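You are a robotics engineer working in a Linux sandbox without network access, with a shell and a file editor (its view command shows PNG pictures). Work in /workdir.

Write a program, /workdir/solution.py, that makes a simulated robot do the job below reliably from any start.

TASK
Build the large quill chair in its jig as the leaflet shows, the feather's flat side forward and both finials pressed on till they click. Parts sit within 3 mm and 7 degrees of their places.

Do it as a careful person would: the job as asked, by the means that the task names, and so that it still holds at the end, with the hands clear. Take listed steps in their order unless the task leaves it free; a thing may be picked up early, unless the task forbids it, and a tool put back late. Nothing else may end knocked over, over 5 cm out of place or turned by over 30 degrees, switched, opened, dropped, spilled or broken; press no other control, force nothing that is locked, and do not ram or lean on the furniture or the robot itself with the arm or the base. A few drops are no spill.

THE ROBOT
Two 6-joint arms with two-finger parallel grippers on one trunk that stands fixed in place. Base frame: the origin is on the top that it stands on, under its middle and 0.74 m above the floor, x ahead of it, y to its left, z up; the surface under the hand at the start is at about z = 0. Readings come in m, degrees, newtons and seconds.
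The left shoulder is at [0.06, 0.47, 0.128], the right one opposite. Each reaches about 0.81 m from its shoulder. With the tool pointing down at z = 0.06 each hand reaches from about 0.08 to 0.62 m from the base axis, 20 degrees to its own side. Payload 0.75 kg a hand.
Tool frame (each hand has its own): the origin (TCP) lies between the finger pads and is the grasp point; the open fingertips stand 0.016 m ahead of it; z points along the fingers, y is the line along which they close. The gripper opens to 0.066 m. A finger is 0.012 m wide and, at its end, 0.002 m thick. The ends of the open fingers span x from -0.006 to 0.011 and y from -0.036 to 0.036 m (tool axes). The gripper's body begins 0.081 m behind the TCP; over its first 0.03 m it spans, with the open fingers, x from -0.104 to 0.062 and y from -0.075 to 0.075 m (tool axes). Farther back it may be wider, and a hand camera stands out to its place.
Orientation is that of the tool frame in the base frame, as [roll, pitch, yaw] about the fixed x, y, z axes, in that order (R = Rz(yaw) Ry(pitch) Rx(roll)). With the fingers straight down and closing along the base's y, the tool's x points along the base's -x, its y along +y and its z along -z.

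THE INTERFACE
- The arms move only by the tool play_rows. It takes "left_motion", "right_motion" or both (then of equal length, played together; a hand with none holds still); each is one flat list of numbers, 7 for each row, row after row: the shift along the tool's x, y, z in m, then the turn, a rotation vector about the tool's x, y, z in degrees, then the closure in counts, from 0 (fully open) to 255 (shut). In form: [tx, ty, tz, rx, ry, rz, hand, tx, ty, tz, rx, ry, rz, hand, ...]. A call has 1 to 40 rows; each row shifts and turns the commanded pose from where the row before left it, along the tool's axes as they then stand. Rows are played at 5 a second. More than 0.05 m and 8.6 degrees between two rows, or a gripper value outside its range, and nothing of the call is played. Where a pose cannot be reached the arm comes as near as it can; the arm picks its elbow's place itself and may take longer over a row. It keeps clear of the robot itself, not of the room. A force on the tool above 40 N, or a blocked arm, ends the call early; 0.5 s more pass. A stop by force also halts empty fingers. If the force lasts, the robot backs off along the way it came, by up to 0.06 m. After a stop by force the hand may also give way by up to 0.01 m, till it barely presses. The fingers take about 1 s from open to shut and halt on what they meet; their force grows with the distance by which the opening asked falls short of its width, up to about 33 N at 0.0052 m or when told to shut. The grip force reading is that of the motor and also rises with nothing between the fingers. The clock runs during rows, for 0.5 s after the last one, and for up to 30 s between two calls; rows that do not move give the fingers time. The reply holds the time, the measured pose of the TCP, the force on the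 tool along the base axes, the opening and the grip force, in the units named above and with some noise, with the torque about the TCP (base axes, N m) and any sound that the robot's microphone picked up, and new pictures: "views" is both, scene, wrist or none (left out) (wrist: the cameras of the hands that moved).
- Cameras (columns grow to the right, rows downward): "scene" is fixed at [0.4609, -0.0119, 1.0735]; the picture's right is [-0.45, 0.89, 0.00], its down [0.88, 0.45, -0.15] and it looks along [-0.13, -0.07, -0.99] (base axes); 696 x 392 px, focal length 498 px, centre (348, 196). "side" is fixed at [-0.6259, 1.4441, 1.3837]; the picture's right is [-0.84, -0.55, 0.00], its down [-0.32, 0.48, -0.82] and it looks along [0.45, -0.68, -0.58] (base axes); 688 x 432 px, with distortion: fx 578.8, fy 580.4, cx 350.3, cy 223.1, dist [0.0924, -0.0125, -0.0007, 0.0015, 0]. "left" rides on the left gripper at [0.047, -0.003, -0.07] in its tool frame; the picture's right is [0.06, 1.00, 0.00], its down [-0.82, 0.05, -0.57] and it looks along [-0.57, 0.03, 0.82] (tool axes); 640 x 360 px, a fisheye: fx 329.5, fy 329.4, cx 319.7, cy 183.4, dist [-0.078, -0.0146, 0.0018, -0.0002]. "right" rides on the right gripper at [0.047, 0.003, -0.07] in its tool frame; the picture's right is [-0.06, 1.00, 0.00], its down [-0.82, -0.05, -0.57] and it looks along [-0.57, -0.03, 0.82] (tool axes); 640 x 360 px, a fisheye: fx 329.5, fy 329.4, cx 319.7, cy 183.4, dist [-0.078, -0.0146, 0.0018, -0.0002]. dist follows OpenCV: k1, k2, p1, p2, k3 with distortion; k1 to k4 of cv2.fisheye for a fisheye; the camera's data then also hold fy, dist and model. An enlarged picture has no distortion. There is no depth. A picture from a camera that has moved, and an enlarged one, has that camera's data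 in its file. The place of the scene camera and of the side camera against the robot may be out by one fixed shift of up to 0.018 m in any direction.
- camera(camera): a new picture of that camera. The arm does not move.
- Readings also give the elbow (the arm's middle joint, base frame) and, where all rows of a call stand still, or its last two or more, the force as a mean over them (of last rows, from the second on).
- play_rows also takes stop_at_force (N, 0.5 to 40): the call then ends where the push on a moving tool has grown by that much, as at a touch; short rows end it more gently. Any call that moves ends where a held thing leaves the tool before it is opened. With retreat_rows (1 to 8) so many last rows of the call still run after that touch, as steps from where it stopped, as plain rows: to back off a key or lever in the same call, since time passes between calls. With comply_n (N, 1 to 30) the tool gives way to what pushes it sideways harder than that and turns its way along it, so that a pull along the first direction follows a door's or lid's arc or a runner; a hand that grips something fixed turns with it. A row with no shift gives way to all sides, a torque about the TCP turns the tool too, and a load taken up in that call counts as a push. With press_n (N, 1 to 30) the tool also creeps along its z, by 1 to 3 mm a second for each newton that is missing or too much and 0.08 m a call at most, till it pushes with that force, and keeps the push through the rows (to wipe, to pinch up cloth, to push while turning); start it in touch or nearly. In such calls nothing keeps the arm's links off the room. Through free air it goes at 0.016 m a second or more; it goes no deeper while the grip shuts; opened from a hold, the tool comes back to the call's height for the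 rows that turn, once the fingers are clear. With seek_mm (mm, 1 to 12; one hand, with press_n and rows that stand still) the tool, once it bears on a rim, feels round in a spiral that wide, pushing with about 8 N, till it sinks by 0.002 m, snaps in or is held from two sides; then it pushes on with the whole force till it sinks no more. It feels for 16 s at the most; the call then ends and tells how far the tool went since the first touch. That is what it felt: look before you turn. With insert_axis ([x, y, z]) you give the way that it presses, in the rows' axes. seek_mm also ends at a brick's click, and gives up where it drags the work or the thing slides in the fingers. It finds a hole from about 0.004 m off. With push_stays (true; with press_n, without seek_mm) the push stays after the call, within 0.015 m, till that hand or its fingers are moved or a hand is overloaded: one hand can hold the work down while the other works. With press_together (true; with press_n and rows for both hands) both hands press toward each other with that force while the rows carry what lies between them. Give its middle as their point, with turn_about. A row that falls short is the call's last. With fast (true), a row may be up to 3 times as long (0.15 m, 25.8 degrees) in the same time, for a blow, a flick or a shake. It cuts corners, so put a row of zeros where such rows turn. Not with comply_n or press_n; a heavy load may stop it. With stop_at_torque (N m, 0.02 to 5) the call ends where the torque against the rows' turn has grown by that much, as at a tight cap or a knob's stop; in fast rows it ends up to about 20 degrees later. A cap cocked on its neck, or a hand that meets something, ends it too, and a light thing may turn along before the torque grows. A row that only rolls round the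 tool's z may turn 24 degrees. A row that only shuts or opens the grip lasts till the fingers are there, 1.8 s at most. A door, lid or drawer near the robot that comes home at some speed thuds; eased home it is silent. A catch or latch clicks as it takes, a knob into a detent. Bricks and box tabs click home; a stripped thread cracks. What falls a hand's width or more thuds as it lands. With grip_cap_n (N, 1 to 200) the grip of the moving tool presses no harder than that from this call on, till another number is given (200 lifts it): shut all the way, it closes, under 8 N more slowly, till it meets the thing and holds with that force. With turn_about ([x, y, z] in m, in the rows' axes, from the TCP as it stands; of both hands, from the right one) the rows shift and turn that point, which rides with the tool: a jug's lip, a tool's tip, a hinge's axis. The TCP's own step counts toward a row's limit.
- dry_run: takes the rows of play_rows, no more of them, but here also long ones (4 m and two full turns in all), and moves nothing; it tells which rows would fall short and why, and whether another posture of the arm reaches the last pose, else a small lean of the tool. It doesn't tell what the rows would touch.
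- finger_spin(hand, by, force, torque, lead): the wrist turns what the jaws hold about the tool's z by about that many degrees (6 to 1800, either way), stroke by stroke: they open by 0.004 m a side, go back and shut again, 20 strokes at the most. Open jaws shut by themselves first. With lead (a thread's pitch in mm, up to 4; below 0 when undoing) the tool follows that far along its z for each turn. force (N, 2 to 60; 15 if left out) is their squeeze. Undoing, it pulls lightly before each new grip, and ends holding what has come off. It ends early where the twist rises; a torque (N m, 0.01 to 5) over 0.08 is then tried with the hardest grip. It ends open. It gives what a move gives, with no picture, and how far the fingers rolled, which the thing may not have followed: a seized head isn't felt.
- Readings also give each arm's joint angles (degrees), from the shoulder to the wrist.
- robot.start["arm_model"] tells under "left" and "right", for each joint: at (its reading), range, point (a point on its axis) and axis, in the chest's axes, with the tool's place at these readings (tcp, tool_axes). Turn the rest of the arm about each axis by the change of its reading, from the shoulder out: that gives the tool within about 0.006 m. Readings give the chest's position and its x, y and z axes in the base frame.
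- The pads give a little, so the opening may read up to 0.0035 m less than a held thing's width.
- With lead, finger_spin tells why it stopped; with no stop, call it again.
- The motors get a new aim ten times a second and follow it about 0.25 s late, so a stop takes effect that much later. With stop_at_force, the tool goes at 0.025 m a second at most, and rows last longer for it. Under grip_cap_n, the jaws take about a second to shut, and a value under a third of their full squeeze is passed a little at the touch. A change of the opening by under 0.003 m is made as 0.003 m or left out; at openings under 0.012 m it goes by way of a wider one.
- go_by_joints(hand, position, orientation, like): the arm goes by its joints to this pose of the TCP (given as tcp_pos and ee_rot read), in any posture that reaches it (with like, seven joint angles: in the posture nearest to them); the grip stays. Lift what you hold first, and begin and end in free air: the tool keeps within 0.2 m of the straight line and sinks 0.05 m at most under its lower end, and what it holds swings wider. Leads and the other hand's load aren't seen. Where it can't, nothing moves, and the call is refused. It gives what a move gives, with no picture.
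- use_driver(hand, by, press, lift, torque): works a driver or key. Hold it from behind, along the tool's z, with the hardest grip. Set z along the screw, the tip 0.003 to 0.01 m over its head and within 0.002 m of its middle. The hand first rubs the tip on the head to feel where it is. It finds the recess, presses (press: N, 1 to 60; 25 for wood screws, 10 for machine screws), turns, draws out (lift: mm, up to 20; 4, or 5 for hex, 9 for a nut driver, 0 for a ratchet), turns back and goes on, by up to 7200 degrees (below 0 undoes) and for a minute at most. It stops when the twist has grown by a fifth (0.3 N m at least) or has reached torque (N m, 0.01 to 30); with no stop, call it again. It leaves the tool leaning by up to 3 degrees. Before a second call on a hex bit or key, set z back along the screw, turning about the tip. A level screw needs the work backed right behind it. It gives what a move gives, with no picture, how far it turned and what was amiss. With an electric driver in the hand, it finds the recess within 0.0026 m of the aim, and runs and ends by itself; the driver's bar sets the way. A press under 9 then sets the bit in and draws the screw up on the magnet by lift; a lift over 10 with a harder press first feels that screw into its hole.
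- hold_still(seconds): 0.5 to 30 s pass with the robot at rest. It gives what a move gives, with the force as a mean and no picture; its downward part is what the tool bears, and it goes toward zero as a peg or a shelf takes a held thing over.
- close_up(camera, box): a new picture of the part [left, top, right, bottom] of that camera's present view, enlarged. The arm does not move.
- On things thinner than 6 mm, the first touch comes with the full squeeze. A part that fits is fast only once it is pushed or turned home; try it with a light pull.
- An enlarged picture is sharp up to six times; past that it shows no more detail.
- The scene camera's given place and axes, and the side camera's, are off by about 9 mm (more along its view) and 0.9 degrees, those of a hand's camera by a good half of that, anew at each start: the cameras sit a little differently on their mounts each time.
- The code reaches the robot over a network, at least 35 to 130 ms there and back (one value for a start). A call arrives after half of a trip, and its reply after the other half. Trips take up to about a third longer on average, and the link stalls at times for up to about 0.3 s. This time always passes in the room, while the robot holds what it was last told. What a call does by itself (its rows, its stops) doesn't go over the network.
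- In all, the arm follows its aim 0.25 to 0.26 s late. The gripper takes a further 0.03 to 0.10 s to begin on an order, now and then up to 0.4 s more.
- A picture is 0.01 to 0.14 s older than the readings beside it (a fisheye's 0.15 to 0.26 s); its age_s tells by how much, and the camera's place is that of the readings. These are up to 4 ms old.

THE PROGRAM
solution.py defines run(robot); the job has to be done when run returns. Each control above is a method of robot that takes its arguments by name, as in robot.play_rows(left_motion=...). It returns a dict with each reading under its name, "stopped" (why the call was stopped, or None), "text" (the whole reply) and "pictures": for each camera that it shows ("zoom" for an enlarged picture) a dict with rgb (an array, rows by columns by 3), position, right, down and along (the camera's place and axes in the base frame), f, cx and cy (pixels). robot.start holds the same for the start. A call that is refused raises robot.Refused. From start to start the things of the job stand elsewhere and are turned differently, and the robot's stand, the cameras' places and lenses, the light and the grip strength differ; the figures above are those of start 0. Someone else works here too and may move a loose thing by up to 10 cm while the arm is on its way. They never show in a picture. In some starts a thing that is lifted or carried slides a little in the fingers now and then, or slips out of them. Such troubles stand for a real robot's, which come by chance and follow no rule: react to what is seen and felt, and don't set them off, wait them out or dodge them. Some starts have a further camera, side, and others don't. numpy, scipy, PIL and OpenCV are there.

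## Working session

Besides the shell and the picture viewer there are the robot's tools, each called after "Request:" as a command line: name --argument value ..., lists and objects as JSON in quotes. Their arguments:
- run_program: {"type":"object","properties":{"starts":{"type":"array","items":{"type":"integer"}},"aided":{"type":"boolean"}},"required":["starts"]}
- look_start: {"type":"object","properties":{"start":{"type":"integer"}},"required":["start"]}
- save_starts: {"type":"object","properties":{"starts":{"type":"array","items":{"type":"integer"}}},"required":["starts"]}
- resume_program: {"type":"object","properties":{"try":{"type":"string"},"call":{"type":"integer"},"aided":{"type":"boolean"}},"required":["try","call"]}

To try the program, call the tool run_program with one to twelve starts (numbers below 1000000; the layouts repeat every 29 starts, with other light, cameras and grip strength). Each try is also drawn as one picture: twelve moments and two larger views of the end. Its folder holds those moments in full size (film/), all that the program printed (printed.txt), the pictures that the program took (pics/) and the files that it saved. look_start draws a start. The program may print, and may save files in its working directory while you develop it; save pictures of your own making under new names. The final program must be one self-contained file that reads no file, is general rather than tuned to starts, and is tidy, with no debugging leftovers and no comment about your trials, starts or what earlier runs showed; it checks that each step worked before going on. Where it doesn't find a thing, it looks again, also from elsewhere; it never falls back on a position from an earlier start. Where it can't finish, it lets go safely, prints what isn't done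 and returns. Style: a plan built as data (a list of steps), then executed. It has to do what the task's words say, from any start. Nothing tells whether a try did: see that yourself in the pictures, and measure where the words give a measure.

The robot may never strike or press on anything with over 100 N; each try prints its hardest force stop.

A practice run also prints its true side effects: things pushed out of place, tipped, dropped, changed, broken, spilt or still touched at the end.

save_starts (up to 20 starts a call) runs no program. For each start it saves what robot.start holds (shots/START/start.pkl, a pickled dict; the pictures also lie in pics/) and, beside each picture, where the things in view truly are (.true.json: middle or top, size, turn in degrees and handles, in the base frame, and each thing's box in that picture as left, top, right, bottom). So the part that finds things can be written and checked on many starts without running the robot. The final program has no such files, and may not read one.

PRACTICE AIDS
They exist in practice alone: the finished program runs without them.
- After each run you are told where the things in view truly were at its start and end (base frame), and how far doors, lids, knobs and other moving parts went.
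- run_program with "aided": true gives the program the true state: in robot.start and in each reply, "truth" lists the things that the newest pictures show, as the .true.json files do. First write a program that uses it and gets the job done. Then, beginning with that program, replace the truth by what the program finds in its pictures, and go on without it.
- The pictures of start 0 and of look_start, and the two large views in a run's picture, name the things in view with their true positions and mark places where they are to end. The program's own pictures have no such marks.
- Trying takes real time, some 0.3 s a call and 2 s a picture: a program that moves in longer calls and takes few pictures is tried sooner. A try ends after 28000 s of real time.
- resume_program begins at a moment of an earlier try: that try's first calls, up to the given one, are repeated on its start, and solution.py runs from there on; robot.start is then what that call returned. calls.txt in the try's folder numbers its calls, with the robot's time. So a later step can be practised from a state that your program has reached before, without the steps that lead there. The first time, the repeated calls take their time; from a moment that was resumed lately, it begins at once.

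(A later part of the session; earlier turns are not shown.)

View /workdir/pics/leaf.png

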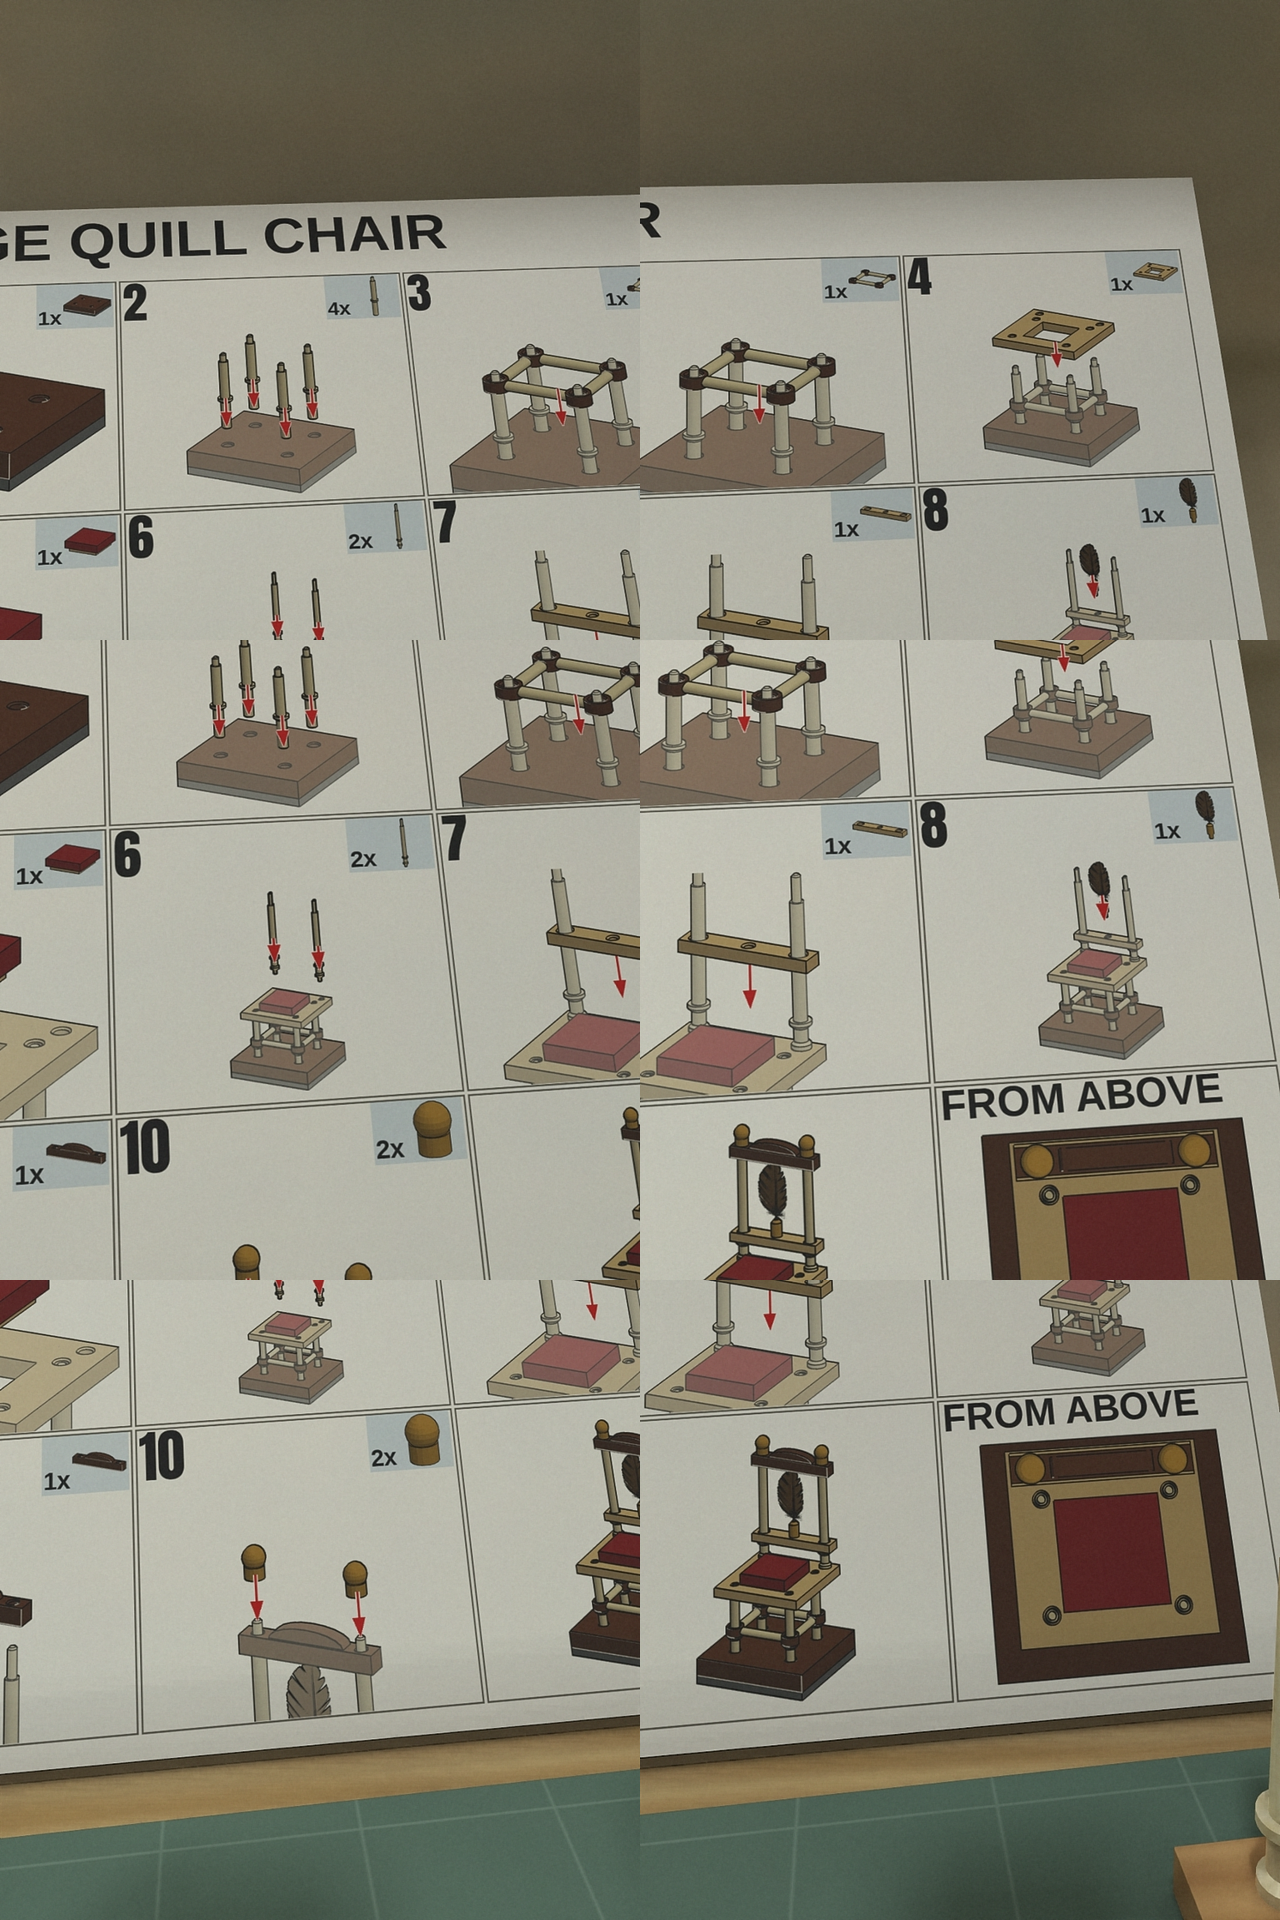

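View /workdir/pics/a.png

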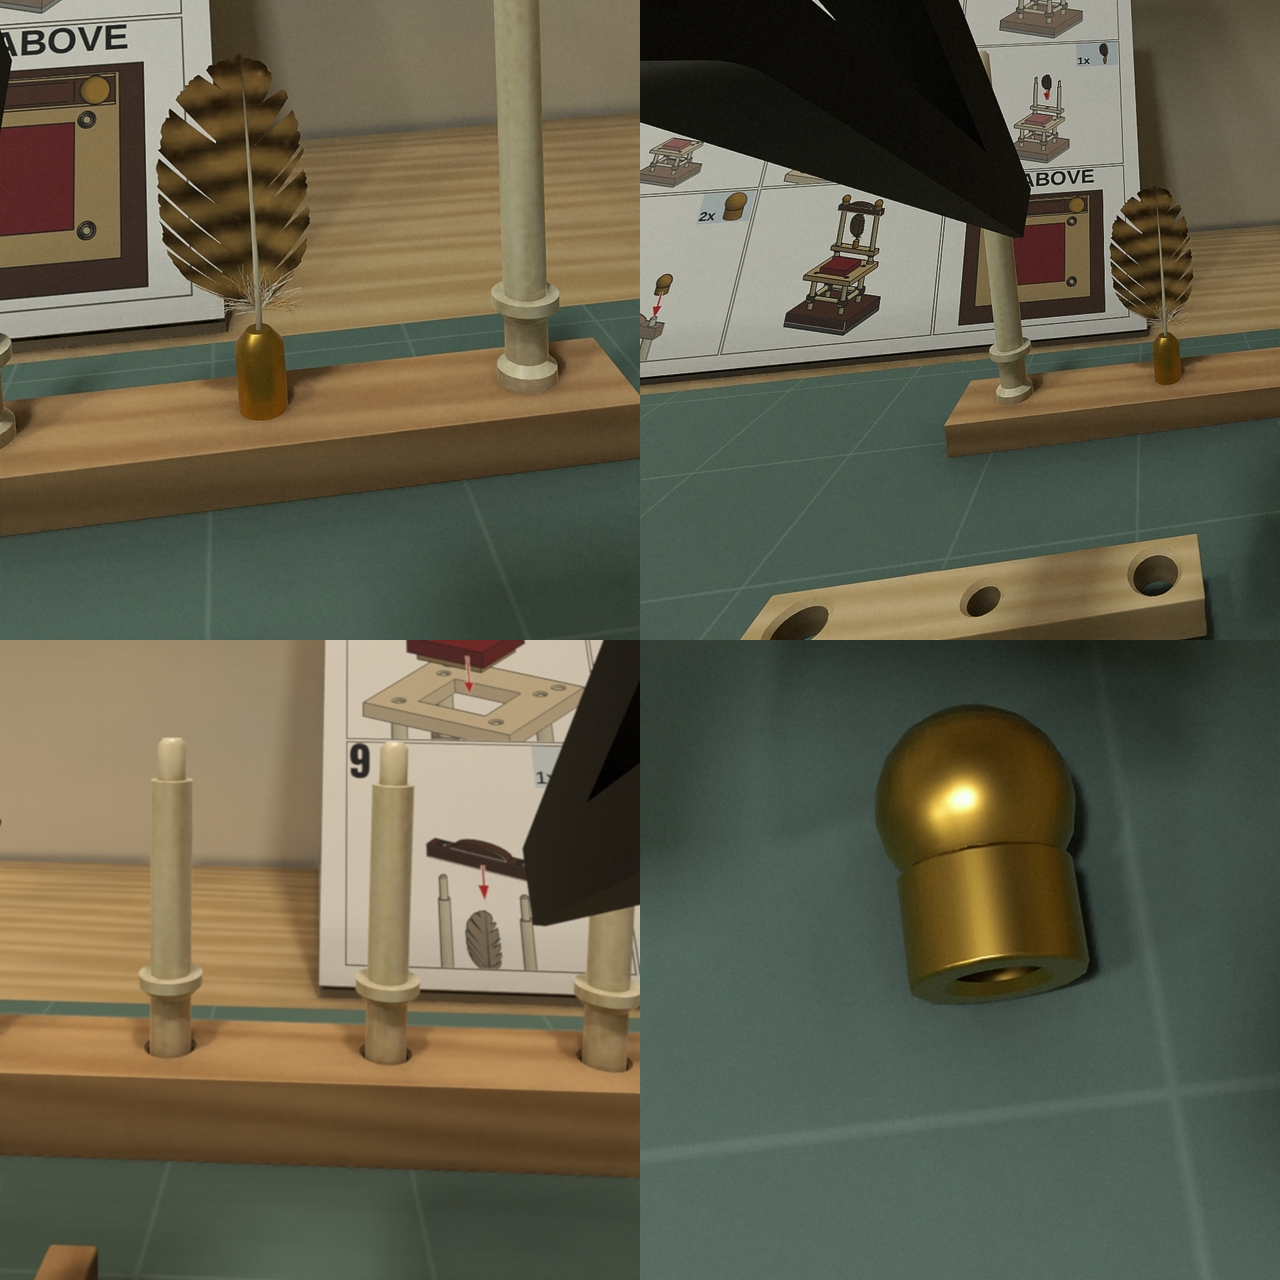

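View /workdir/pics/b.png

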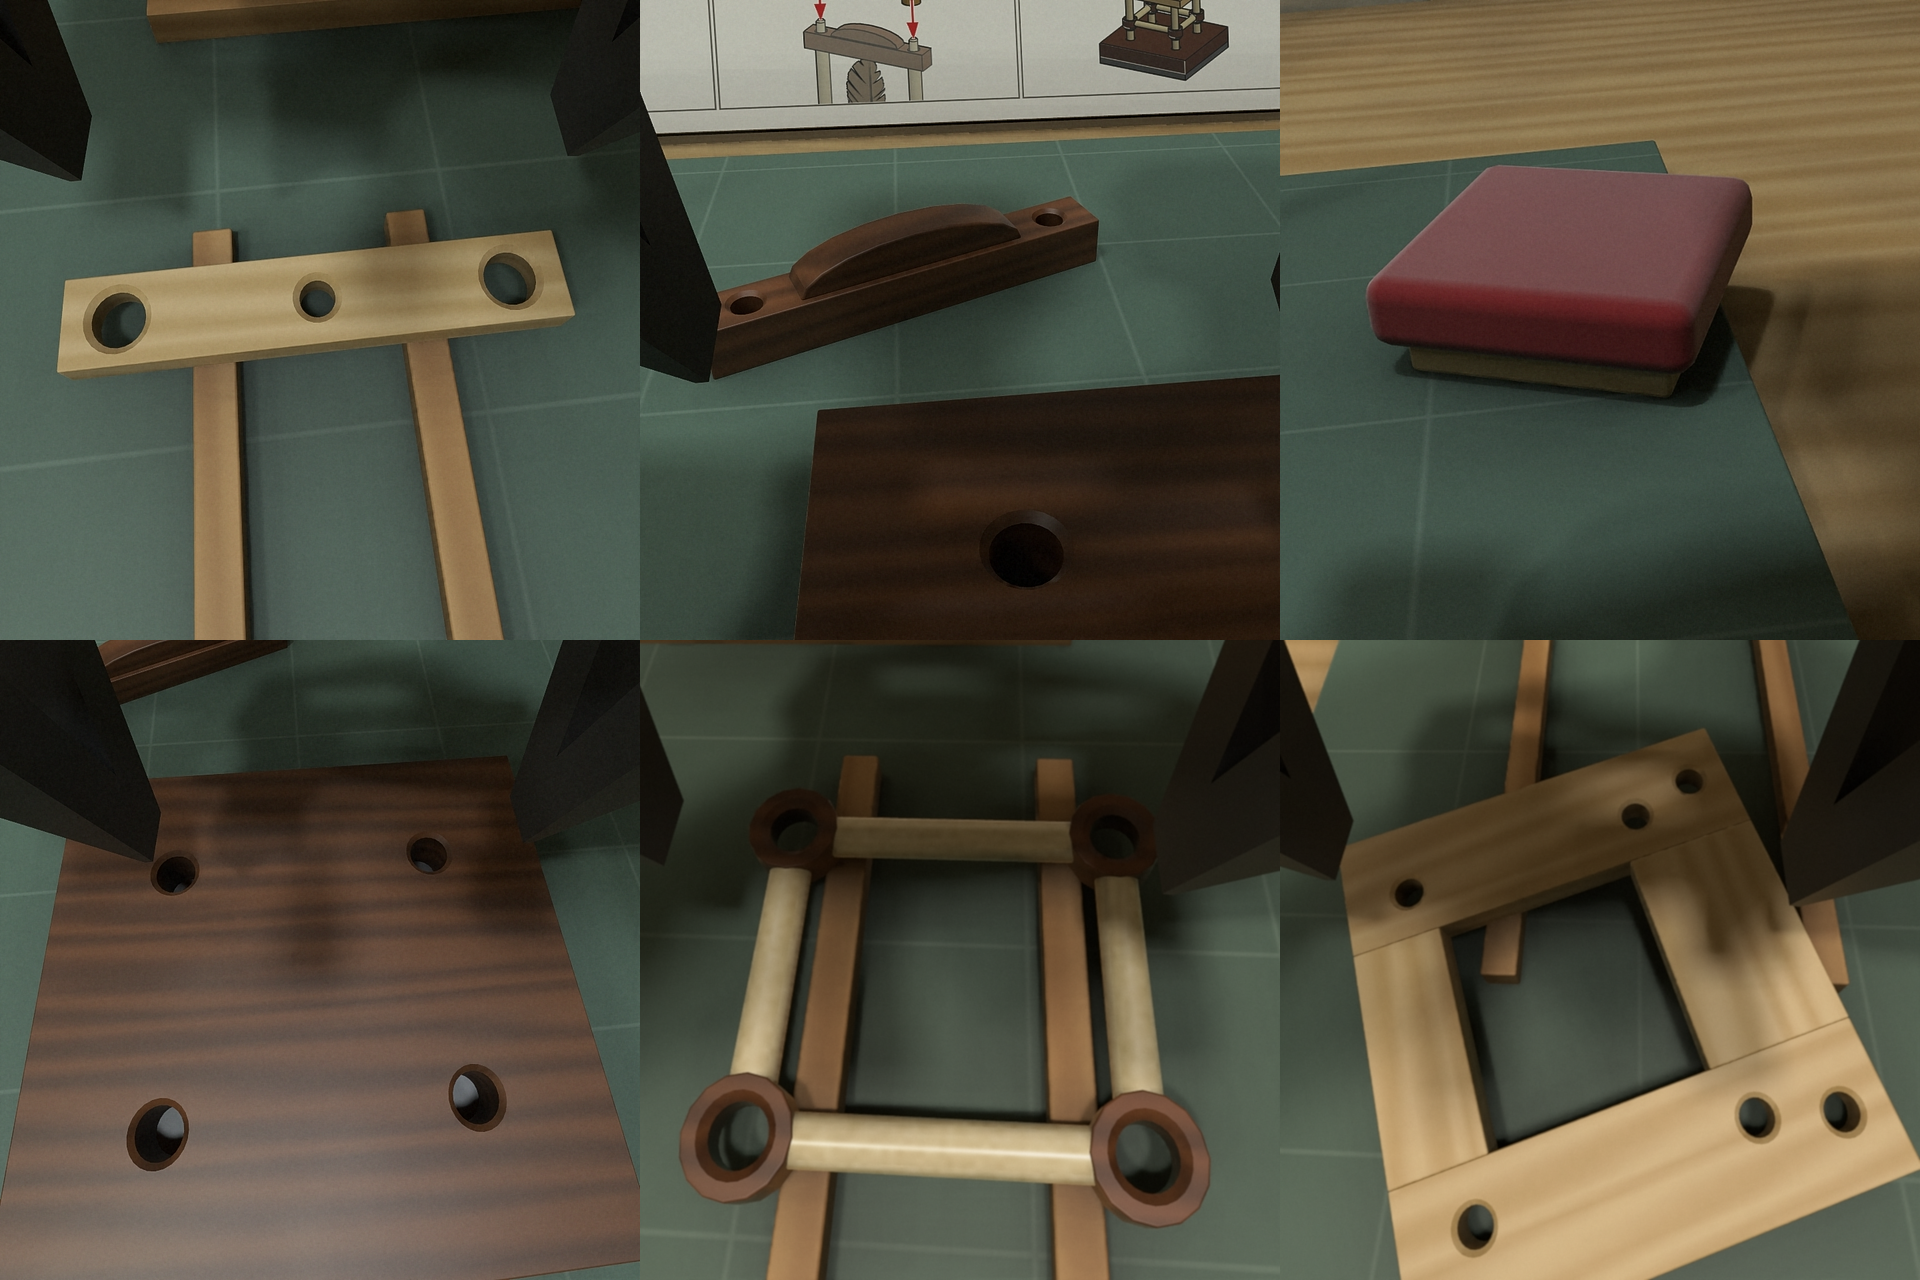

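```bash
cd /workdir; ls -l --time-style=full-iso runs/006_start11/pics/000_left.png runs/006_start11/pics/05* runs/006_start11/film.png runs/006_start11/solution.py | cut -c30-; cat > solution.py <<'E'
import numpy as np, cv2, time, os
from scipy.spatial.transform import Rotation as Rot
def run(robot):
    h='right'
    print(os.getcwd(),os.listdir('.'))
    def show(tag,r,p0=np.zeros(3)):
        print(tag,r['t'],np.round((np.array(r[h+'_tcp_pos'])-p0)*1000,1),r[h+'_ee_rot'],r[h+'_wrist_force'],r[h+'_width'],r['stopped'])
    t0=time.time()
    p0=np.array([0.35,-0.1,0.15])
    r=robot.go_by_joints(hand=h,position=list(p0),orientation=[180,0,180]); show('go',r,p0)
    for i in range(2):
        r=robot.hold_still(seconds=1); show('hold',r,p0)
    for i in range(3):
        r=robot.play_rows(right_motion=[0]*7); show('zero',r,p0)
    print(r['text'])
    for ax in range(3):
        for d in (1,1,1,1,1,-1,-1,-1,-1,-1):
            row=[0]*7; row[ax]=d*0.001
            r=robot.play_rows(right_motion=row); show(f'ax{ax} {d}',r,p0)
    r=robot.play_rows(right_motion=[0,0,-0.02,0,0,0,0]*2); show('up40',r,p0)
    r=robot.hold_still(seconds=3); show('hold',r,p0)
    r=robot.play_rows(right_motion=[0,0,0.02,0,0,0,0]*2); show('down40',r,p0)
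    r=robot.hold_still(seconds=3); show('hold',r,p0)
    r=robot.hold_still(seconds=10); show('hold',r,p0)
    for c in (50,100,150,200,230,255,0):
        r=robot.play_rows(right_motion=[0,0,0,0,0,0,c]); show(f'grip{c}',r,p0); print(r[h+'_grip_force'])
    print(robot.dry_run(right_motion=[0,0.3,0,0,0,0,0]))
    print(time.time()-t0)
E
```

```text
353 1970-01-01 00:00:00.000000000 +0000 runs/006_start11/film.png
333 1970-01-01 00:00:00.000000000 +0000 runs/006_start11/pics/000_left.png
274 1970-01-01 00:00:00.000000000 +0000 runs/006_start11/pics/053_left.json
780 1970-01-01 00:00:00.000000000 +0000 runs/006_start11/pics/053_left.png
197 1970-01-01 00:00:00.000000000 +0000 runs/006_start11/pics/054_zoom.json
639 1970-01-01 00:00:00.000000000 +0000 runs/006_start11/pics/054_zoom.png
273 1970-01-01 00:00:00.000000000 +0000 runs/006_start11/pics/058_left.json
445 1970-01-01 00:00:00.000000000 +0000 runs/006_start11/pics/058_left.png
197 1970-01-01 00:00:00.000000000 +0000 runs/006_start11/pics/059_zoom.json
823 1970-01-01 00:00:00.000000000 +0000 runs/006_start11/pics/059_zoom.png
484 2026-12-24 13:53:50.172659467 +0000 runs/006_start11/solution.py
```

Request:
run_program --starts '[0]'

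```text
start 0: the program ran to its end; ended at 59 s after 49 calls; force stops 0; side effects: none; picture: runs/007_start0/film.png
truly, at the start (base frame, m): swan quill leg middle [0.455, 0.22, 0.054], turned -90.0 degrees; swan quill leg middle [0.455, 0.172, 0.054], turned -90.0 degrees; swan quill leg middle [0.455, 0.124, 0.054], turned -90.0 degrees; swan quill leg middle [0.455, 0.076, 0.054], turned -90.0 degrees; quill stretcher frame middle [0.35, 0.085, 0.023], turned -90.0 degrees; maple seat frame middle [0.339, 0.265, 0.022], turned -117.0 degrees; long quill post middle [0.465, -0.236, 0.08], turned -90.0 degrees; long quill post middle [0.465, -0.348, 0.08], turned -90.0 degrees; maple back rail middle [0.38, -0.25, 0.023], turned -90.0 degrees; feather splat middle [0.465, -0.289, 0.055], turned -90.0 degrees; arched crest rail middle [0.33, -0.25, 0.028], turned -90.0 degrees; drop-in seat pad middle [0.46, -0.448, 0.019], turned 165.0 degrees; brass finial middle [0.341, -0.378, 0.017], turned -106.0 degrees; brass finial middle [0.332, -0.466, 0.017], turned 129.0 degrees; weighted chair jig middle [0.325, -0.08, 0.023], turned -90.0 degrees; chair job board middle [0.36, -0.08, 0.014], turned -90.0 degrees
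truly, at the end (base frame, m): swan quill leg middle [0.455, 0.22, 0.054], turned -90.0 degrees; swan quill leg middle [0.455, 0.172, 0.054], turned -90.0 degrees; swan quill leg middle [0.455, 0.124, 0.054], turned -90.0 degrees; swan quill leg middle [0.455, 0.076, 0.054], turned -90.0 degrees; quill stretcher frame middle [0.35, 0.085, 0.023], turned -90.0 degrees; maple seat frame middle [0.339, 0.265, 0.022], turned -117.0 degrees; long quill post middle [0.465, -0.236, 0.08], turned -90.0 degrees; long quill post middle [0.465, -0.348, 0.08], turned -90.0 degrees; maple back rail middle [0.38, -0.25, 0.023], turned -90.0 degrees; feather splat middle [0.465, -0.289, 0.055], turned -90.0 degrees; arched crest rail middle [0.33, -0.25, 0.028], turned -90.0 degrees; drop-in seat pad middle [0.46, -0.448, 0.019], turned 165.0 degrees; brass finial middle [0.341, -0.378, 0.017], turned -106.0 degrees; brass finial middle [0.332, -0.466, 0.017], turned 129.0 degrees; weighted chair jig middle [0.325, -0.08, 0.023], turned -90.0 degrees; chair job board middle [0.36, -0.08, 0.014], turned -90.0 degrees
] [-0.1, 0.9, 1.8] 0.0659 None
ax1 -1 21.7 [-0.7  1.6 -7.2] [-179.2, -0.7, 180.0] [3.8, 3.4, 2.7] 0.0659 None
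ax1 -1 22.5 [-1.3  0.8 -9.1] [-179.0, -0.9, 180.0] [5.9, 7.8, 3.2] 0.0659 None
ax1 -1 23.3 [-1.4  0.6 -9.5] [-179.0, -0.9, 180.0] [5.9, 8.7, 3.7] 0.0659 None
ax2 1 24.1 [ -1.8   0.4 -10.9] [-179.0, -0.9, 180.0] [5.6, 8.6, 3.8] 0.0659 None
ax2 1 25.0 [ -1.5   0.1 -11. ] [-179.0, -0.9, 180.0] [4.7, 5.3, 1.9] 0.0659 None
ax2 1 25.8 [ -1.5   0.  -11. ] [-179.0, -0.9, 180.0] [3.7, 5.7, 3.1] 0.0659 None
ax2 1 26.7 [ -1.6  -0.1 -12.6] [-179.0, -0.9, 180.0] [4.5, 5.3, 2.9] 0.0659 None
ax2 1 27.5 [ -1.4   0.1 -14. ] [-179.1, -0.9, 180.0] [6.0, 8.0, 2.9] 0.0659 None
ax2 -1 28.3 [ -1.4   0.  -14. ] [-179.1, -0.9, 180.0] [-1.1, -2.0, -1.2] 0.0659 None
ax2 -1 29.1 [ -1.8  -0.4 -13.9] [-178.9, -1.0, -180.0] [-2.4, -3.4, -1.9] 0.0659 None
ax2 -1 29.9 [ -2.1  -0.9 -13.9] [-178.8, -1.1, 180.0] [-3.0, -4.0, -3.7] 0.0659 None
ax2 -1 30.8 [ -2.4  -1.2 -13.7] [-178.7, -1.2, 180.0] [-1.8, -2.0, -4.3] 0.0659 None
ax2 -1 31.6 [ -2.5  -1.3 -13.5] [-178.7, -1.2, 180.0] [-4.3, -4.8, -4.1] 0.0659 None
up40 32.6 [-1.5 -0.2 23.2] [-178.4, -1.4, -180.0] [-2.1, -1.9, -5.6] 0.0659 None
hold 36.2 [-1.4  0.  25.2] [-178.5, -1.3, 180.0] [-0.4, -1.3, -3.6] 0.0659 None
down40 37.2 [-1.1  0.1 -8.9] [-179.1, -0.9, -180.0] [5.8, 7.5, 4.1] 0.0659 None
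hold 40.9 [ -1.4  -0.4 -10.1] [-179.0, -0.9, 179.9] [5.0, 6.0, 1.5] 0.0659 None
hold 51.5 [ -1.8  -0.8 -10.4] [-179.0, -1.0, 179.9] [2.9, 3.0, 1.2] 0.0659 None
grip50 52.5 [ -1.5  -0.6 -10.5] [-179.0, -0.9, -180.0] [4.7, 6.0, 1.0] 0.0529 None
0.1
grip100 53.5 [ -1.9  -1.  -10.4] [-178.9, -1.0, 180.0] [0.1, -0.3, -1.3] 0.04 None
0.0
grip150 54.5 [ -1.7  -0.9 -10.3] [-178.9, -0.9, 180.0] [3.1, 3.1, 1.1] 0.027 None
0.1
grip200 55.5 [ -1.5  -0.9 -10.3] [-179.0, -0.8, -180.0] [3.0, 3.2, 1.0] 0.014 None
0.1
grip230 56.6 [ -1.9  -1.3 -10.3] [-178.8, -1.0, 180.0] [-3.0, -1.5, -2.5] 0.0059 None
0.0
grip255 57.6 [ -1.7  -1.2 -10.2] [-178.9, -0.9, 180.0] [2.6, 3.3, 0.7] 0.0 None
26.0
grip0 59.2 [ -1.6  -1.2 -10.2] [-178.9, -0.9, 180.0] [-1.9, -2.7, -2.3] 0.0659 None
0.0
{'stopped': None, 'text': 'right hand would fall short: row 1 (row 1: the arm would meet the other arm; short by 0.238 m and 0.0 degrees; no clear posture reaches the last pose from here)', 'right hand would fall short': 'row 1 (row 1: the arm would meet the other arm; short by 0.238 m and 0.0 degrees; no clear posture reaches the last pose from here)', 'pictures': {}}
26.19249176979065
```

```bash
cd /workdir; cat $(ls -d runs/* | tail -1)/printed.txt | head -32
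```

```text
/workdir/runs/007_start0 ['.link', 'solution.py', 'printed.txt', 'pics']
go 1.2 [-3.2 -3.6 -6.9] [-178.9, -1.0, -179.7] [-7.9, -10.5, -1.7] 0.0659 None
hold 2.9 [-2.9 -3.2 -6.9] [-179.0, -0.9, -179.8] [-7.0, -9.8, -1.3] 0.0659 None
hold 4.5 [-2.6 -3.1 -6.6] [-179.0, -0.9, -179.8] [-6.1, -8.0, -1.2] 0.0659 None
zero 5.3 [-2.5 -3.  -6.5] [-179.0, -0.9, -179.8] [-6.5, -8.4, -1.5] 0.0659 None
zero 6.1 [-2.4 -2.9 -6.5] [-179.0, -0.9, -179.8] [-6.0, -8.0, -1.0] 0.0659 None
zero 6.9 [-2.4 -2.8 -6.5] [-179.1, -0.9, -179.8] [-6.0, -6.8, -0.5] 0.0659 None
t: 6.9
left_tcp_pos: [0.2873, 0.0231, 0.2249]
left_ee_rot: [179.1, -0.5, 179.7]
left_wrist_force: [2.9, -6.8, 1.8]
left_mean force: [3.15, -5.96, 2.47]
left_moment: [0.09, 0.02, 0.02]
left_width: 0.0659
left_grip_force: 0.1
left_joint angles: [63.0, 33.7, 0.0, 40.8, 0.0, 106.5, 62.7]
left_elbow: [0.158, 0.2781, 0.3449]
right_tcp_pos: [0.3476, -0.1028, 0.1435]
right_ee_rot: [-179.1, -0.9, -179.8]
right_wrist_force: [-6.0, -6.8, -0.5]
right_mean force: [-5.92, -7.05, -1.36]
right_moment: [-0.18, 0.09, 0.02]
right_width: 0.0659
right_grip_force: 0.1
right_joint angles: [51.9, 23.3, 0.0, 73.8, 0.1, 84.2, 51.6]
right_elbow: [0.1669, -0.3338, 0.3799]
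right joints allow a turn about the tool's z of: [120.0, -220.0]
chest position: [-0.0001, 0.0002, 0.128]
chest axes: [[1.0, 0.0, 0.0], [0.0, 1.0, 0.0], [0.0, 0.0, 1.0]]
ax0 1 7.8 [-2.3 -2.8 -6.5] [-179.1, -0.8, -179.9] [-6.5, -7.3, -1.5] 0.0659 None
ax0 1 8.6 [-2.  -2.1 -6.7] [-179.2, -0.7, -179.9] [0.1, -0.3, 1.9] 0.0659 None
ax0 1 9.4 [-2.2 -1.9 -6.8] [-179.2, -0.7, 180.0] [3.2, 4.2, 3.9] 0.0659 None
```

```bash
cd /workdir; cat $(ls -d runs/* | tail -1)/printed.txt | sed -n 30,50p
```

```text
ax0 1 7.8 [-2.3 -2.8 -6.5] [-179.1, -0.8, -179.9] [-6.5, -7.3, -1.5] 0.0659 None
ax0 1 8.6 [-2.  -2.1 -6.7] [-179.2, -0.7, -179.9] [0.1, -0.3, 1.9] 0.0659 None
ax0 1 9.4 [-2.2 -1.9 -6.8] [-179.2, -0.7, 180.0] [3.2, 4.2, 3.9] 0.0659 None
ax0 1 10.2 [-2.4 -1.7 -7.7] [-179.2, -0.7, 180.0] [3.6, 4.1, 3.5] 0.0659 None
ax0 1 11.1 [-3.9 -1.8 -9.6] [-179.0, -0.9, -180.0] [6.4, 6.5, 3.4] 0.0659 None
ax0 -1 11.9 [ -4.2  -1.9 -10.1] [-179.0, -0.9, -180.0] [-2.2, -3.4, -3.0] 0.0659 None
ax0 -1 12.7 [ -4.2  -1.8 -10. ] [-179.0, -0.9, -180.0] [-2.3, -3.3, -1.1] 0.0659 None
ax0 -1 13.5 [-4.2 -1.8 -8.6] [-179.0, -0.9, -180.0] [-7.4, -9.5, -2.7] 0.0659 None
ax0 -1 14.3 [-3.7 -1.6 -7.7] [-179.1, -0.8, -180.0] [-8.0, -10.3, -3.3] 0.0659 None
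ax0 -1 15.1 [-3.2 -1.7 -7.6] [-179.1, -0.8, -180.0] [-9.5, -9.1, -4.1] 0.0659 None
ax1 1 15.9 [-3.  -1.1 -6.5] [-179.2, -0.8, 180.0] [-9.1, -11.6, -3.9] 0.0659 None
ax1 1 16.8 [-2.6 -0.5 -6.4] [-179.2, -0.7, -180.0] [-9.2, -11.7, -3.3] 0.0659 None
ax1 1 17.6 [-1.7  0.3 -6.2] [-179.2, -0.7, -180.0] [-8.2, -11.1, -2.9] 0.0659 None
ax1 1 18.4 [-1.6  0.5 -7. ] [-179.2, -0.8, 180.0] [-7.3, -10.6, -3.8] 0.0659 None
ax1 1 19.3 [-0.8  1.5 -7.1] [-179.2, -0.7, 180.0] [-8.6, -11.9, -3.4] 0.0659 None
ax1 -1 20.1 [-0.7  1.6 -7.1] [-179.2, -0.7, 180.0] [-4.8, -8.0, -2.4] 0.0659 None
ax1 -1 20.9 [-0.7  1.6 -7.1] [-179.2, -0.7, 180.0] [-0.1, 0.9, 1.8] 0.0659 None
ax1 -1 21.7 [-0.7  1.6 -7.2] [-179.2, -0.7, 180.0] [3.8, 3.4, 2.7] 0.0659 None
ax1 -1 22.5 [-1.3  0.8 -9.1] [-179.0, -0.9, 180.0] [5.9, 7.8, 3.2] 0.0659 None
ax1 -1 23.3 [-1.4  0.6 -9.5] [-179.0, -0.9, 180.0] [5.9, 8.7, 3.7] 0.0659 None
ax2 1 24.1 [ -1.8   0.4 -10.9] [-179.0, -0.9, 180.0] [5.6, 8.6, 3.8] 0.0659 None
```

```bash
mkdir -p /workdir/dev; cd /workdir/dev; cat > kin0.py <<'E'
import numpy as np, cv2, pickle, time
from scipy.spatial.transform import Rotation as Rot
D=np.pi/180
def Rx(a): c,s=np.cos(a),np.sin(a); return np.array([[1,0,0],[0,c,-s],[0,s,c]])
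def Ry(a): c,s=np.cos(a),np.sin(a); return np.array([[c,0,s],[0,1,0],[-s,0,c]])
def Rz(a): c,s=np.cos(a),np.sin(a); return np.array([[c,-s,0],[s,c,0],[0,0,1]])
def T_(R=np.eye(3),p=(0,0,0)):
    T=np.eye(4); T[:3,:3]=R; T[:3,3]=p; return T
def inv(T): return T_(T[:3,:3].T,-T[:3,:3].T@T[:3,3])
def rotvec(R): return Rot.from_matrix(R).as_rotvec()
def expT(v): return T_(Rot.from_rotvec(v[3:]).as_matrix(),v[:3])
def logT(T): return np.r_[T[:3,3],rotvec(T[:3,:3])]
C=np.array([[0,0,1],[0,1,0],[-1,0,0.]])
SH={'left':np.array([0.06,0.47,0.128]),'right':np.array([0.06,-0.47,0.128])}
U=np.array([0.061,0,0.2997]); LF=0.3; LT=0.1997
def frames(h,q):
    R1=Rz(q[0]); R2=R1@Ry(q[1]); e=SH[h]+R2@U; R3=R2@Ry(q[2]-np.pi/2); w=e+R3[:,0]*LF
    R4=R3@Rx(q[3]); R5=R4@Ry(q[4]); R6=R5@Rx(q[5])
    ax=np.array([[0,0,1],R1[:,1],R1[:,1],R3[:,0],R4[:,1],R5[:,0]]); pts=np.array([SH[h],SH[h],e,w,w,w])
    return T_(R6@C,w+R6[:,0]*LT),ax,pts
def fk(h,q): return frames(h,q)[0]
def ik(h,T):
    w=T[:3,3]-T[:3,2]*LT-SH[h]; q0=np.arctan2(w[1],w[0]); r=np.hypot(w[0],w[1]); d=np.linalg.norm(w); L1=np.linalg.norm(U)
    if d>=L1+LF: return None
    el=np.arctan2(w[2],r); a=np.arccos((L1**2+d*d-LF**2)/(2*L1*d)); b=np.arccos((LF**2+d*d-L1**2)/(2*LF*d))
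    q1=np.arctan2(U[2],U[0])-(el+a); pitch=b-el; q2=pitch-q1+np.pi/2
    M=(Rz(q0)@Ry(pitch)).T@T[:3,:3]@C.T
    q4=np.arccos(np.clip(M[0,0],-1,1)); q3=np.arctan2(M[1,0],-M[2,0]); q5=np.arctan2(M[0,1],M[0,2])
    return np.array([q0,q1,q2,q3,q4,q5])
def sgn(h): return np.array([1,1,1,1,1,1.]) if h=='right' else np.array([-1,1,1,-1,1,-1.])
def qread(h,r): return np.array(r[h+'_joint angles'])[[0,1,3,4,5,6]]*D*sgn(h)
def Tread(h,r): return T_(Rot.from_euler('xyz',r[h+'_ee_rot'],degrees=True).as_matrix(),r[h+'_tcp_pos'])
def tool(p,az=0,tilt=0,spin=0):
    return T_(Rz(az*D)@Ry(-tilt*D)@np.diag([-1,1,-1.])@Rz(spin*D),p)
E
python3 - <<'E'
from kin0 import *
for s in (0,1,11,19):
  d=pickle.load(open(f'../shots/{s}/start.pkl','rb'))
  for h in ('left','right'):
    m=d['arm_model'][h]; q=np.array(m['at'])[[0,1,3,4,5,6]]*D*sgn(h)
    T,ax,pts=frames(h,q)
    print(s,h,np.round((T[:3,3]-[0,0,.128]-m['tcp'])*1000,2),np.round((pts[2]-[0,0,.128]-m['point'][3])*1000,2),np.round((pts[3]-[0,0,.128]-m['point'][5])*1000,2),np.round(np.abs(T[:3,:3].T-m['tool_axes']).max(),4),np.round((ik(h,T)-q)/D,3).max(), np.round((Tread(h,d)[:3,3]-T[:3,3])*1000,2))
    c=d['pictures'][h]; Tc=T_(np.c_[c['right'],c['down'],c['along']],c['position']); print(np.round((inv(T)@Tc)[:3].T.ravel(),4))
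print(tool([0,0,0],0,30))
E
```

```text
0 left [ 0.39 -0.95 -1.06] [ 0.45 -0.95 -1.12] [ 0.46 -0.93 -1.09] 0.0008 0.0 [-0.39  0.85  0.96]
[ 6.120e-02  9.981e-01 -2.000e-04 -8.169e-01  4.990e-02 -5.745e-01
 -5.734e-01  3.540e-02  8.185e-01  4.860e-02 -2.200e-03 -7.110e-02]
0 right [ 1.01  0.97 -0.29] [ 1.16  0.88 -0.3 ] [ 1.11  0.96 -0.31] 0.0009 -0.0 [-0.71 -0.97  0.29]
[-6.010e-02  9.981e-01  2.000e-04 -8.172e-01 -4.910e-02 -5.743e-01
 -5.732e-01 -3.460e-02  8.186e-01  4.840e-02  1.700e-03 -7.080e-02]
1 left [ 0.43 -0.92 -1.01] [ 0.49 -0.91 -1.04] [ 0.55 -0.91 -1.05] 0.0008 0.0 [-0.53  1.02  1.11]
[ 5.920e-02  9.982e-01  2.000e-04 -8.168e-01  4.850e-02 -5.750e-01
 -5.739e-01  3.390e-02  8.181e-01  4.760e-02 -2.800e-03 -7.130e-02]
1 right [ 1.23  0.68 -0.03] [ 1.25  0.61 -0.14] [ 1.34  0.63 -0.05] 0.0008 -0.0 [-1.13 -0.68 -0.07]
[-6.150e-02  9.981e-01  2.000e-04 -8.166e-01 -5.020e-02 -5.751e-01
 -5.739e-01 -3.540e-02  8.181e-01  4.830e-02  2.000e-03 -7.040e-02]
11 left [ 1.32  0.56 -0.33] [ 1.34  0.48 -0.4 ] [ 1.35  0.53 -0.41] 0.0008 0.0 [-1.32 -0.56  0.23]
[ 6.110e-02  9.982e-01  5.000e-04 -8.160e-01  5.010e-02 -5.760e-01
 -5.750e-01  3.480e-02  8.174e-01  4.770e-02 -3.300e-03 -7.060e-02]
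11 right [ 1.07  0.93 -0.14] [ 1.14  0.9  -0.18] [ 1.18  0.85 -0.16] 0.0008 -0.0 [-1.07 -1.13  0.24]
[-6.000e-02  9.982e-01  5.000e-04 -8.161e-01 -4.870e-02 -5.758e-01
 -5.748e-01 -3.510e-02  8.176e-01  4.830e-02  2.400e-03 -7.050e-02]
19 left [ 1.33  0.04 -0.22] [ 1.41  0.02 -0.29] [ 1.46 -0.04 -0.35] 0.0009 0.0 [-1.33 -0.04  0.22]
[ 0.0607  0.9982 -0.0023 -0.8163  0.0482 -0.5757 -0.5744  0.0368  0.8176
  0.0495 -0.0029 -0.0705]
19 right [ 0.92  1.09 -0.13] [ 0.97  1.1  -0.25] [ 0.93  1.07 -0.15] 0.0008 0.0 [-0.82 -0.99  0.13]
[-0.0607  0.9982 -0.0026 -0.8165 -0.051  -0.5749 -0.5741 -0.0327  0.8181
  0.0482  0.0015 -0.0706]
[[-0.8660254  0.         0.5        0.       ]
 [ 0.         1.         0.         0.       ]
 [-0.5        0.        -0.8660254  0.       ]
 [ 0.         0.         0.         1.       ]]
```

```bash
cd /workdir/dev; sed -i 's/U=np.array(\[0.061,0,0.2997\]); LF=0.3; LT=0.1997/U=np.array([0.05955,0,0.3]); LF=0.3; LT=0.1997/' kin0.py; python3 - <<'E'
from kin0 import *
for s in (0,1,11,19):
  d=pickle.load(open(f'../shots/{s}/start.pkl','rb'))
  for h in ('left','right'):
    m=d['arm_model'][h]; q=np.array(m['at'])[[0,1,3,4,5,6]]*D*sgn(h)
    T,ax,pts=frames(h,q)
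    c=d['pictures'][h]; Tc=T_(np.c_[c['right'],c['down'],c['along']],c['position'])
    print(s,h,np.round((T[:3,3]-[0,0,.128]-m['tcp'])*1000,2),np.round((pts[2]-[0,0,.128]-m['point'][3])*1000,2),np.round(logT(inv(T)@Tc)*1000,1))
E
cat > exp1.py <<'E'
class Log:
    def __init__(s,robot): s.r=robot; s.log=[]; s.last=robot.start; s.cmd={}; s.grip={'left':0,'right':0}
    def call(s,name,tag=None,**k):
        r=getattr(s.r,name)(**k)
        e={a:b for a,b in r.items() if a not in('pictures','text')}
        e['pics']={c:{a:b for a,b in p.items() if a!='rgb'} for c,p in r.get('pictures',{}).items()}
        e.update(call=name,n=len(s.log)+1,tag=tag,cmd={h:T.copy() for h,T in s.cmd.items()}); s.log.append(e)
        if 't' in r: s.last=r
        if r.get('stopped'): print('STOP',tag,r['stopped'])
        return r
    def jump(s,h,T):
        s.cmd[h]=T.copy()
        return s.call('go_by_joints',hand=h,position=list(T[:3,3]),orientation=list(Rot.from_matrix(T[:3,:3]).as_euler('xyz',degrees=True)))
    def rows(s,h,Ts,tag=None,**k):
        m=[]
        for T in Ts:
            v=logT(inv(s.cmd[h])@T); m+=list(v[:3])+list(v[3:]/D)+[s.grip[h]]; s.cmd[h]=T.copy()
        return s.call('play_rows',tag,**{h+'_motion':[float(x) for x in m]},**k)
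    def moveq(s,h,q,still=0,tag=None,**k):
        q0=ik(h,s.cmd[h]); n=1
        while True:
            Ts=[fk(h,q0+(q-q0)*i/n) for i in range(n+1)]
            V=np.array([logT(inv(a)@b) for a,b in zip(Ts,Ts[1:])])
            if np.linalg.norm(V[:,:3],axis=1).max()<0.04 and np.linalg.norm(V[:,3:],axis=1).max()<8*D: break
            n+=1
        return s.rows(h,Ts[1:]+[Ts[-1]]*still,tag,**k)
    def save(s): pickle.dump(s.log,open('log.pkl','wb'))
E
cat > exp1b.py <<'E'
def run(robot):
    L=Log(robot); rng=np.random.default_rng(1); y0=-0.08
    L.jump('left',tool([0.25,0.42,0.22],-10,0)); L.jump('right',tool([0.25,-0.45,0.22],10,0))
    for h,sg in (('right',-1),('left',1)):
        n=0
        while n<22:
            p=np.array([rng.uniform(0.27,0.44),y0+sg*rng.uniform(-0.04,0.33),rng.uniform(0.17,0.25)])
            rad=np.degrees(np.arctan2(*(p-SH[h])[1::-1]))
            T=tool(p,rad+rng.uniform(-50,50),rng.uniform(-15,35),0 if n%3 else rng.uniform(-120,120)); q=ik(h,T)
            if q is None or q[2]<25*D or q[4]<25*D or q[4]>115*D or abs(q[5])>160*D: continue
            c=T[:3,3]+T[:3,:3]@[0.047,0,-0.07]; a=T[:3,:3]@[-0.57,0,0.82]
            if a[2]>-0.45: continue
            g=c-a*c[2]/a[2]
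            if not(0.22<g[0]<0.56 and abs(g[1]-y0)<0.36): continue
            n+=1
            L.moveq(h,q,3,'pose')
            L.call('close_up','cal',camera=h,box=[140,0,500,360])
            if n%4==1: L.call('camera','raw',camera=h)
            if n in(3,9,15):
                for i in range(24):
                    L.moveq(h,q+rng.normal(size=6)*0.6*D,1,'jit')
            if n in (5,12):
                for s_ in(1,-1):
                    L.moveq(h,q+s_*4*D,0,'away'); L.moveq(h,q,3,'back'); L.call('close_up','lash',camera=h,box=[140,0,500,360])
        L.moveq(h,ik(h,tool([0.25,sg*0.45,0.22],0,0)))
    L.save()
E
cat kin0.py exp1.py exp1b.py > ../solution.py
```

```text
0 left [-0.08 -0.02 -0.  ] [-0.02 -0.02 -0.07] [  48.1   -3.1  -70.1 -490.  -460.6 1458.4]
0 right [-0.12  0.06  0.02] [ 0.04 -0.03  0.01] [  47.3    2.6  -70.5 -468.2 -497.4 1574.8]
1 left [-0.05  0.03  0.02] [ 0.01  0.03 -0.  ] [  47.1   -3.8  -70.3 -489.8 -461.9 1460.1]
1 right [-0.09  0.02  0.04] [-0.07 -0.06 -0.07] [  47.     2.7  -70.4 -468.6 -498.6 1576. ]
11 left [-0.03  0.06  0.02] [-0.01 -0.02 -0.05] [  46.4   -2.8  -70.3 -490.9 -462.4 1458. ]
11 right [-0.1   0.04  0.03] [-0.03  0.02 -0.02] [  47.2    3.3  -70.4 -469.3 -499.2 1574.3]
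19 left [-0.13  0.04  0.03] [-0.05  0.02 -0.04] [  48.    -2.9  -70.3 -492.6 -460.2 1459.3]
19 right [-0.04 -0.02  0.05] [ 0.01 -0.01 -0.07] [  47.2    2.6  -70.4 -470.9 -496.3 1576. ]
```

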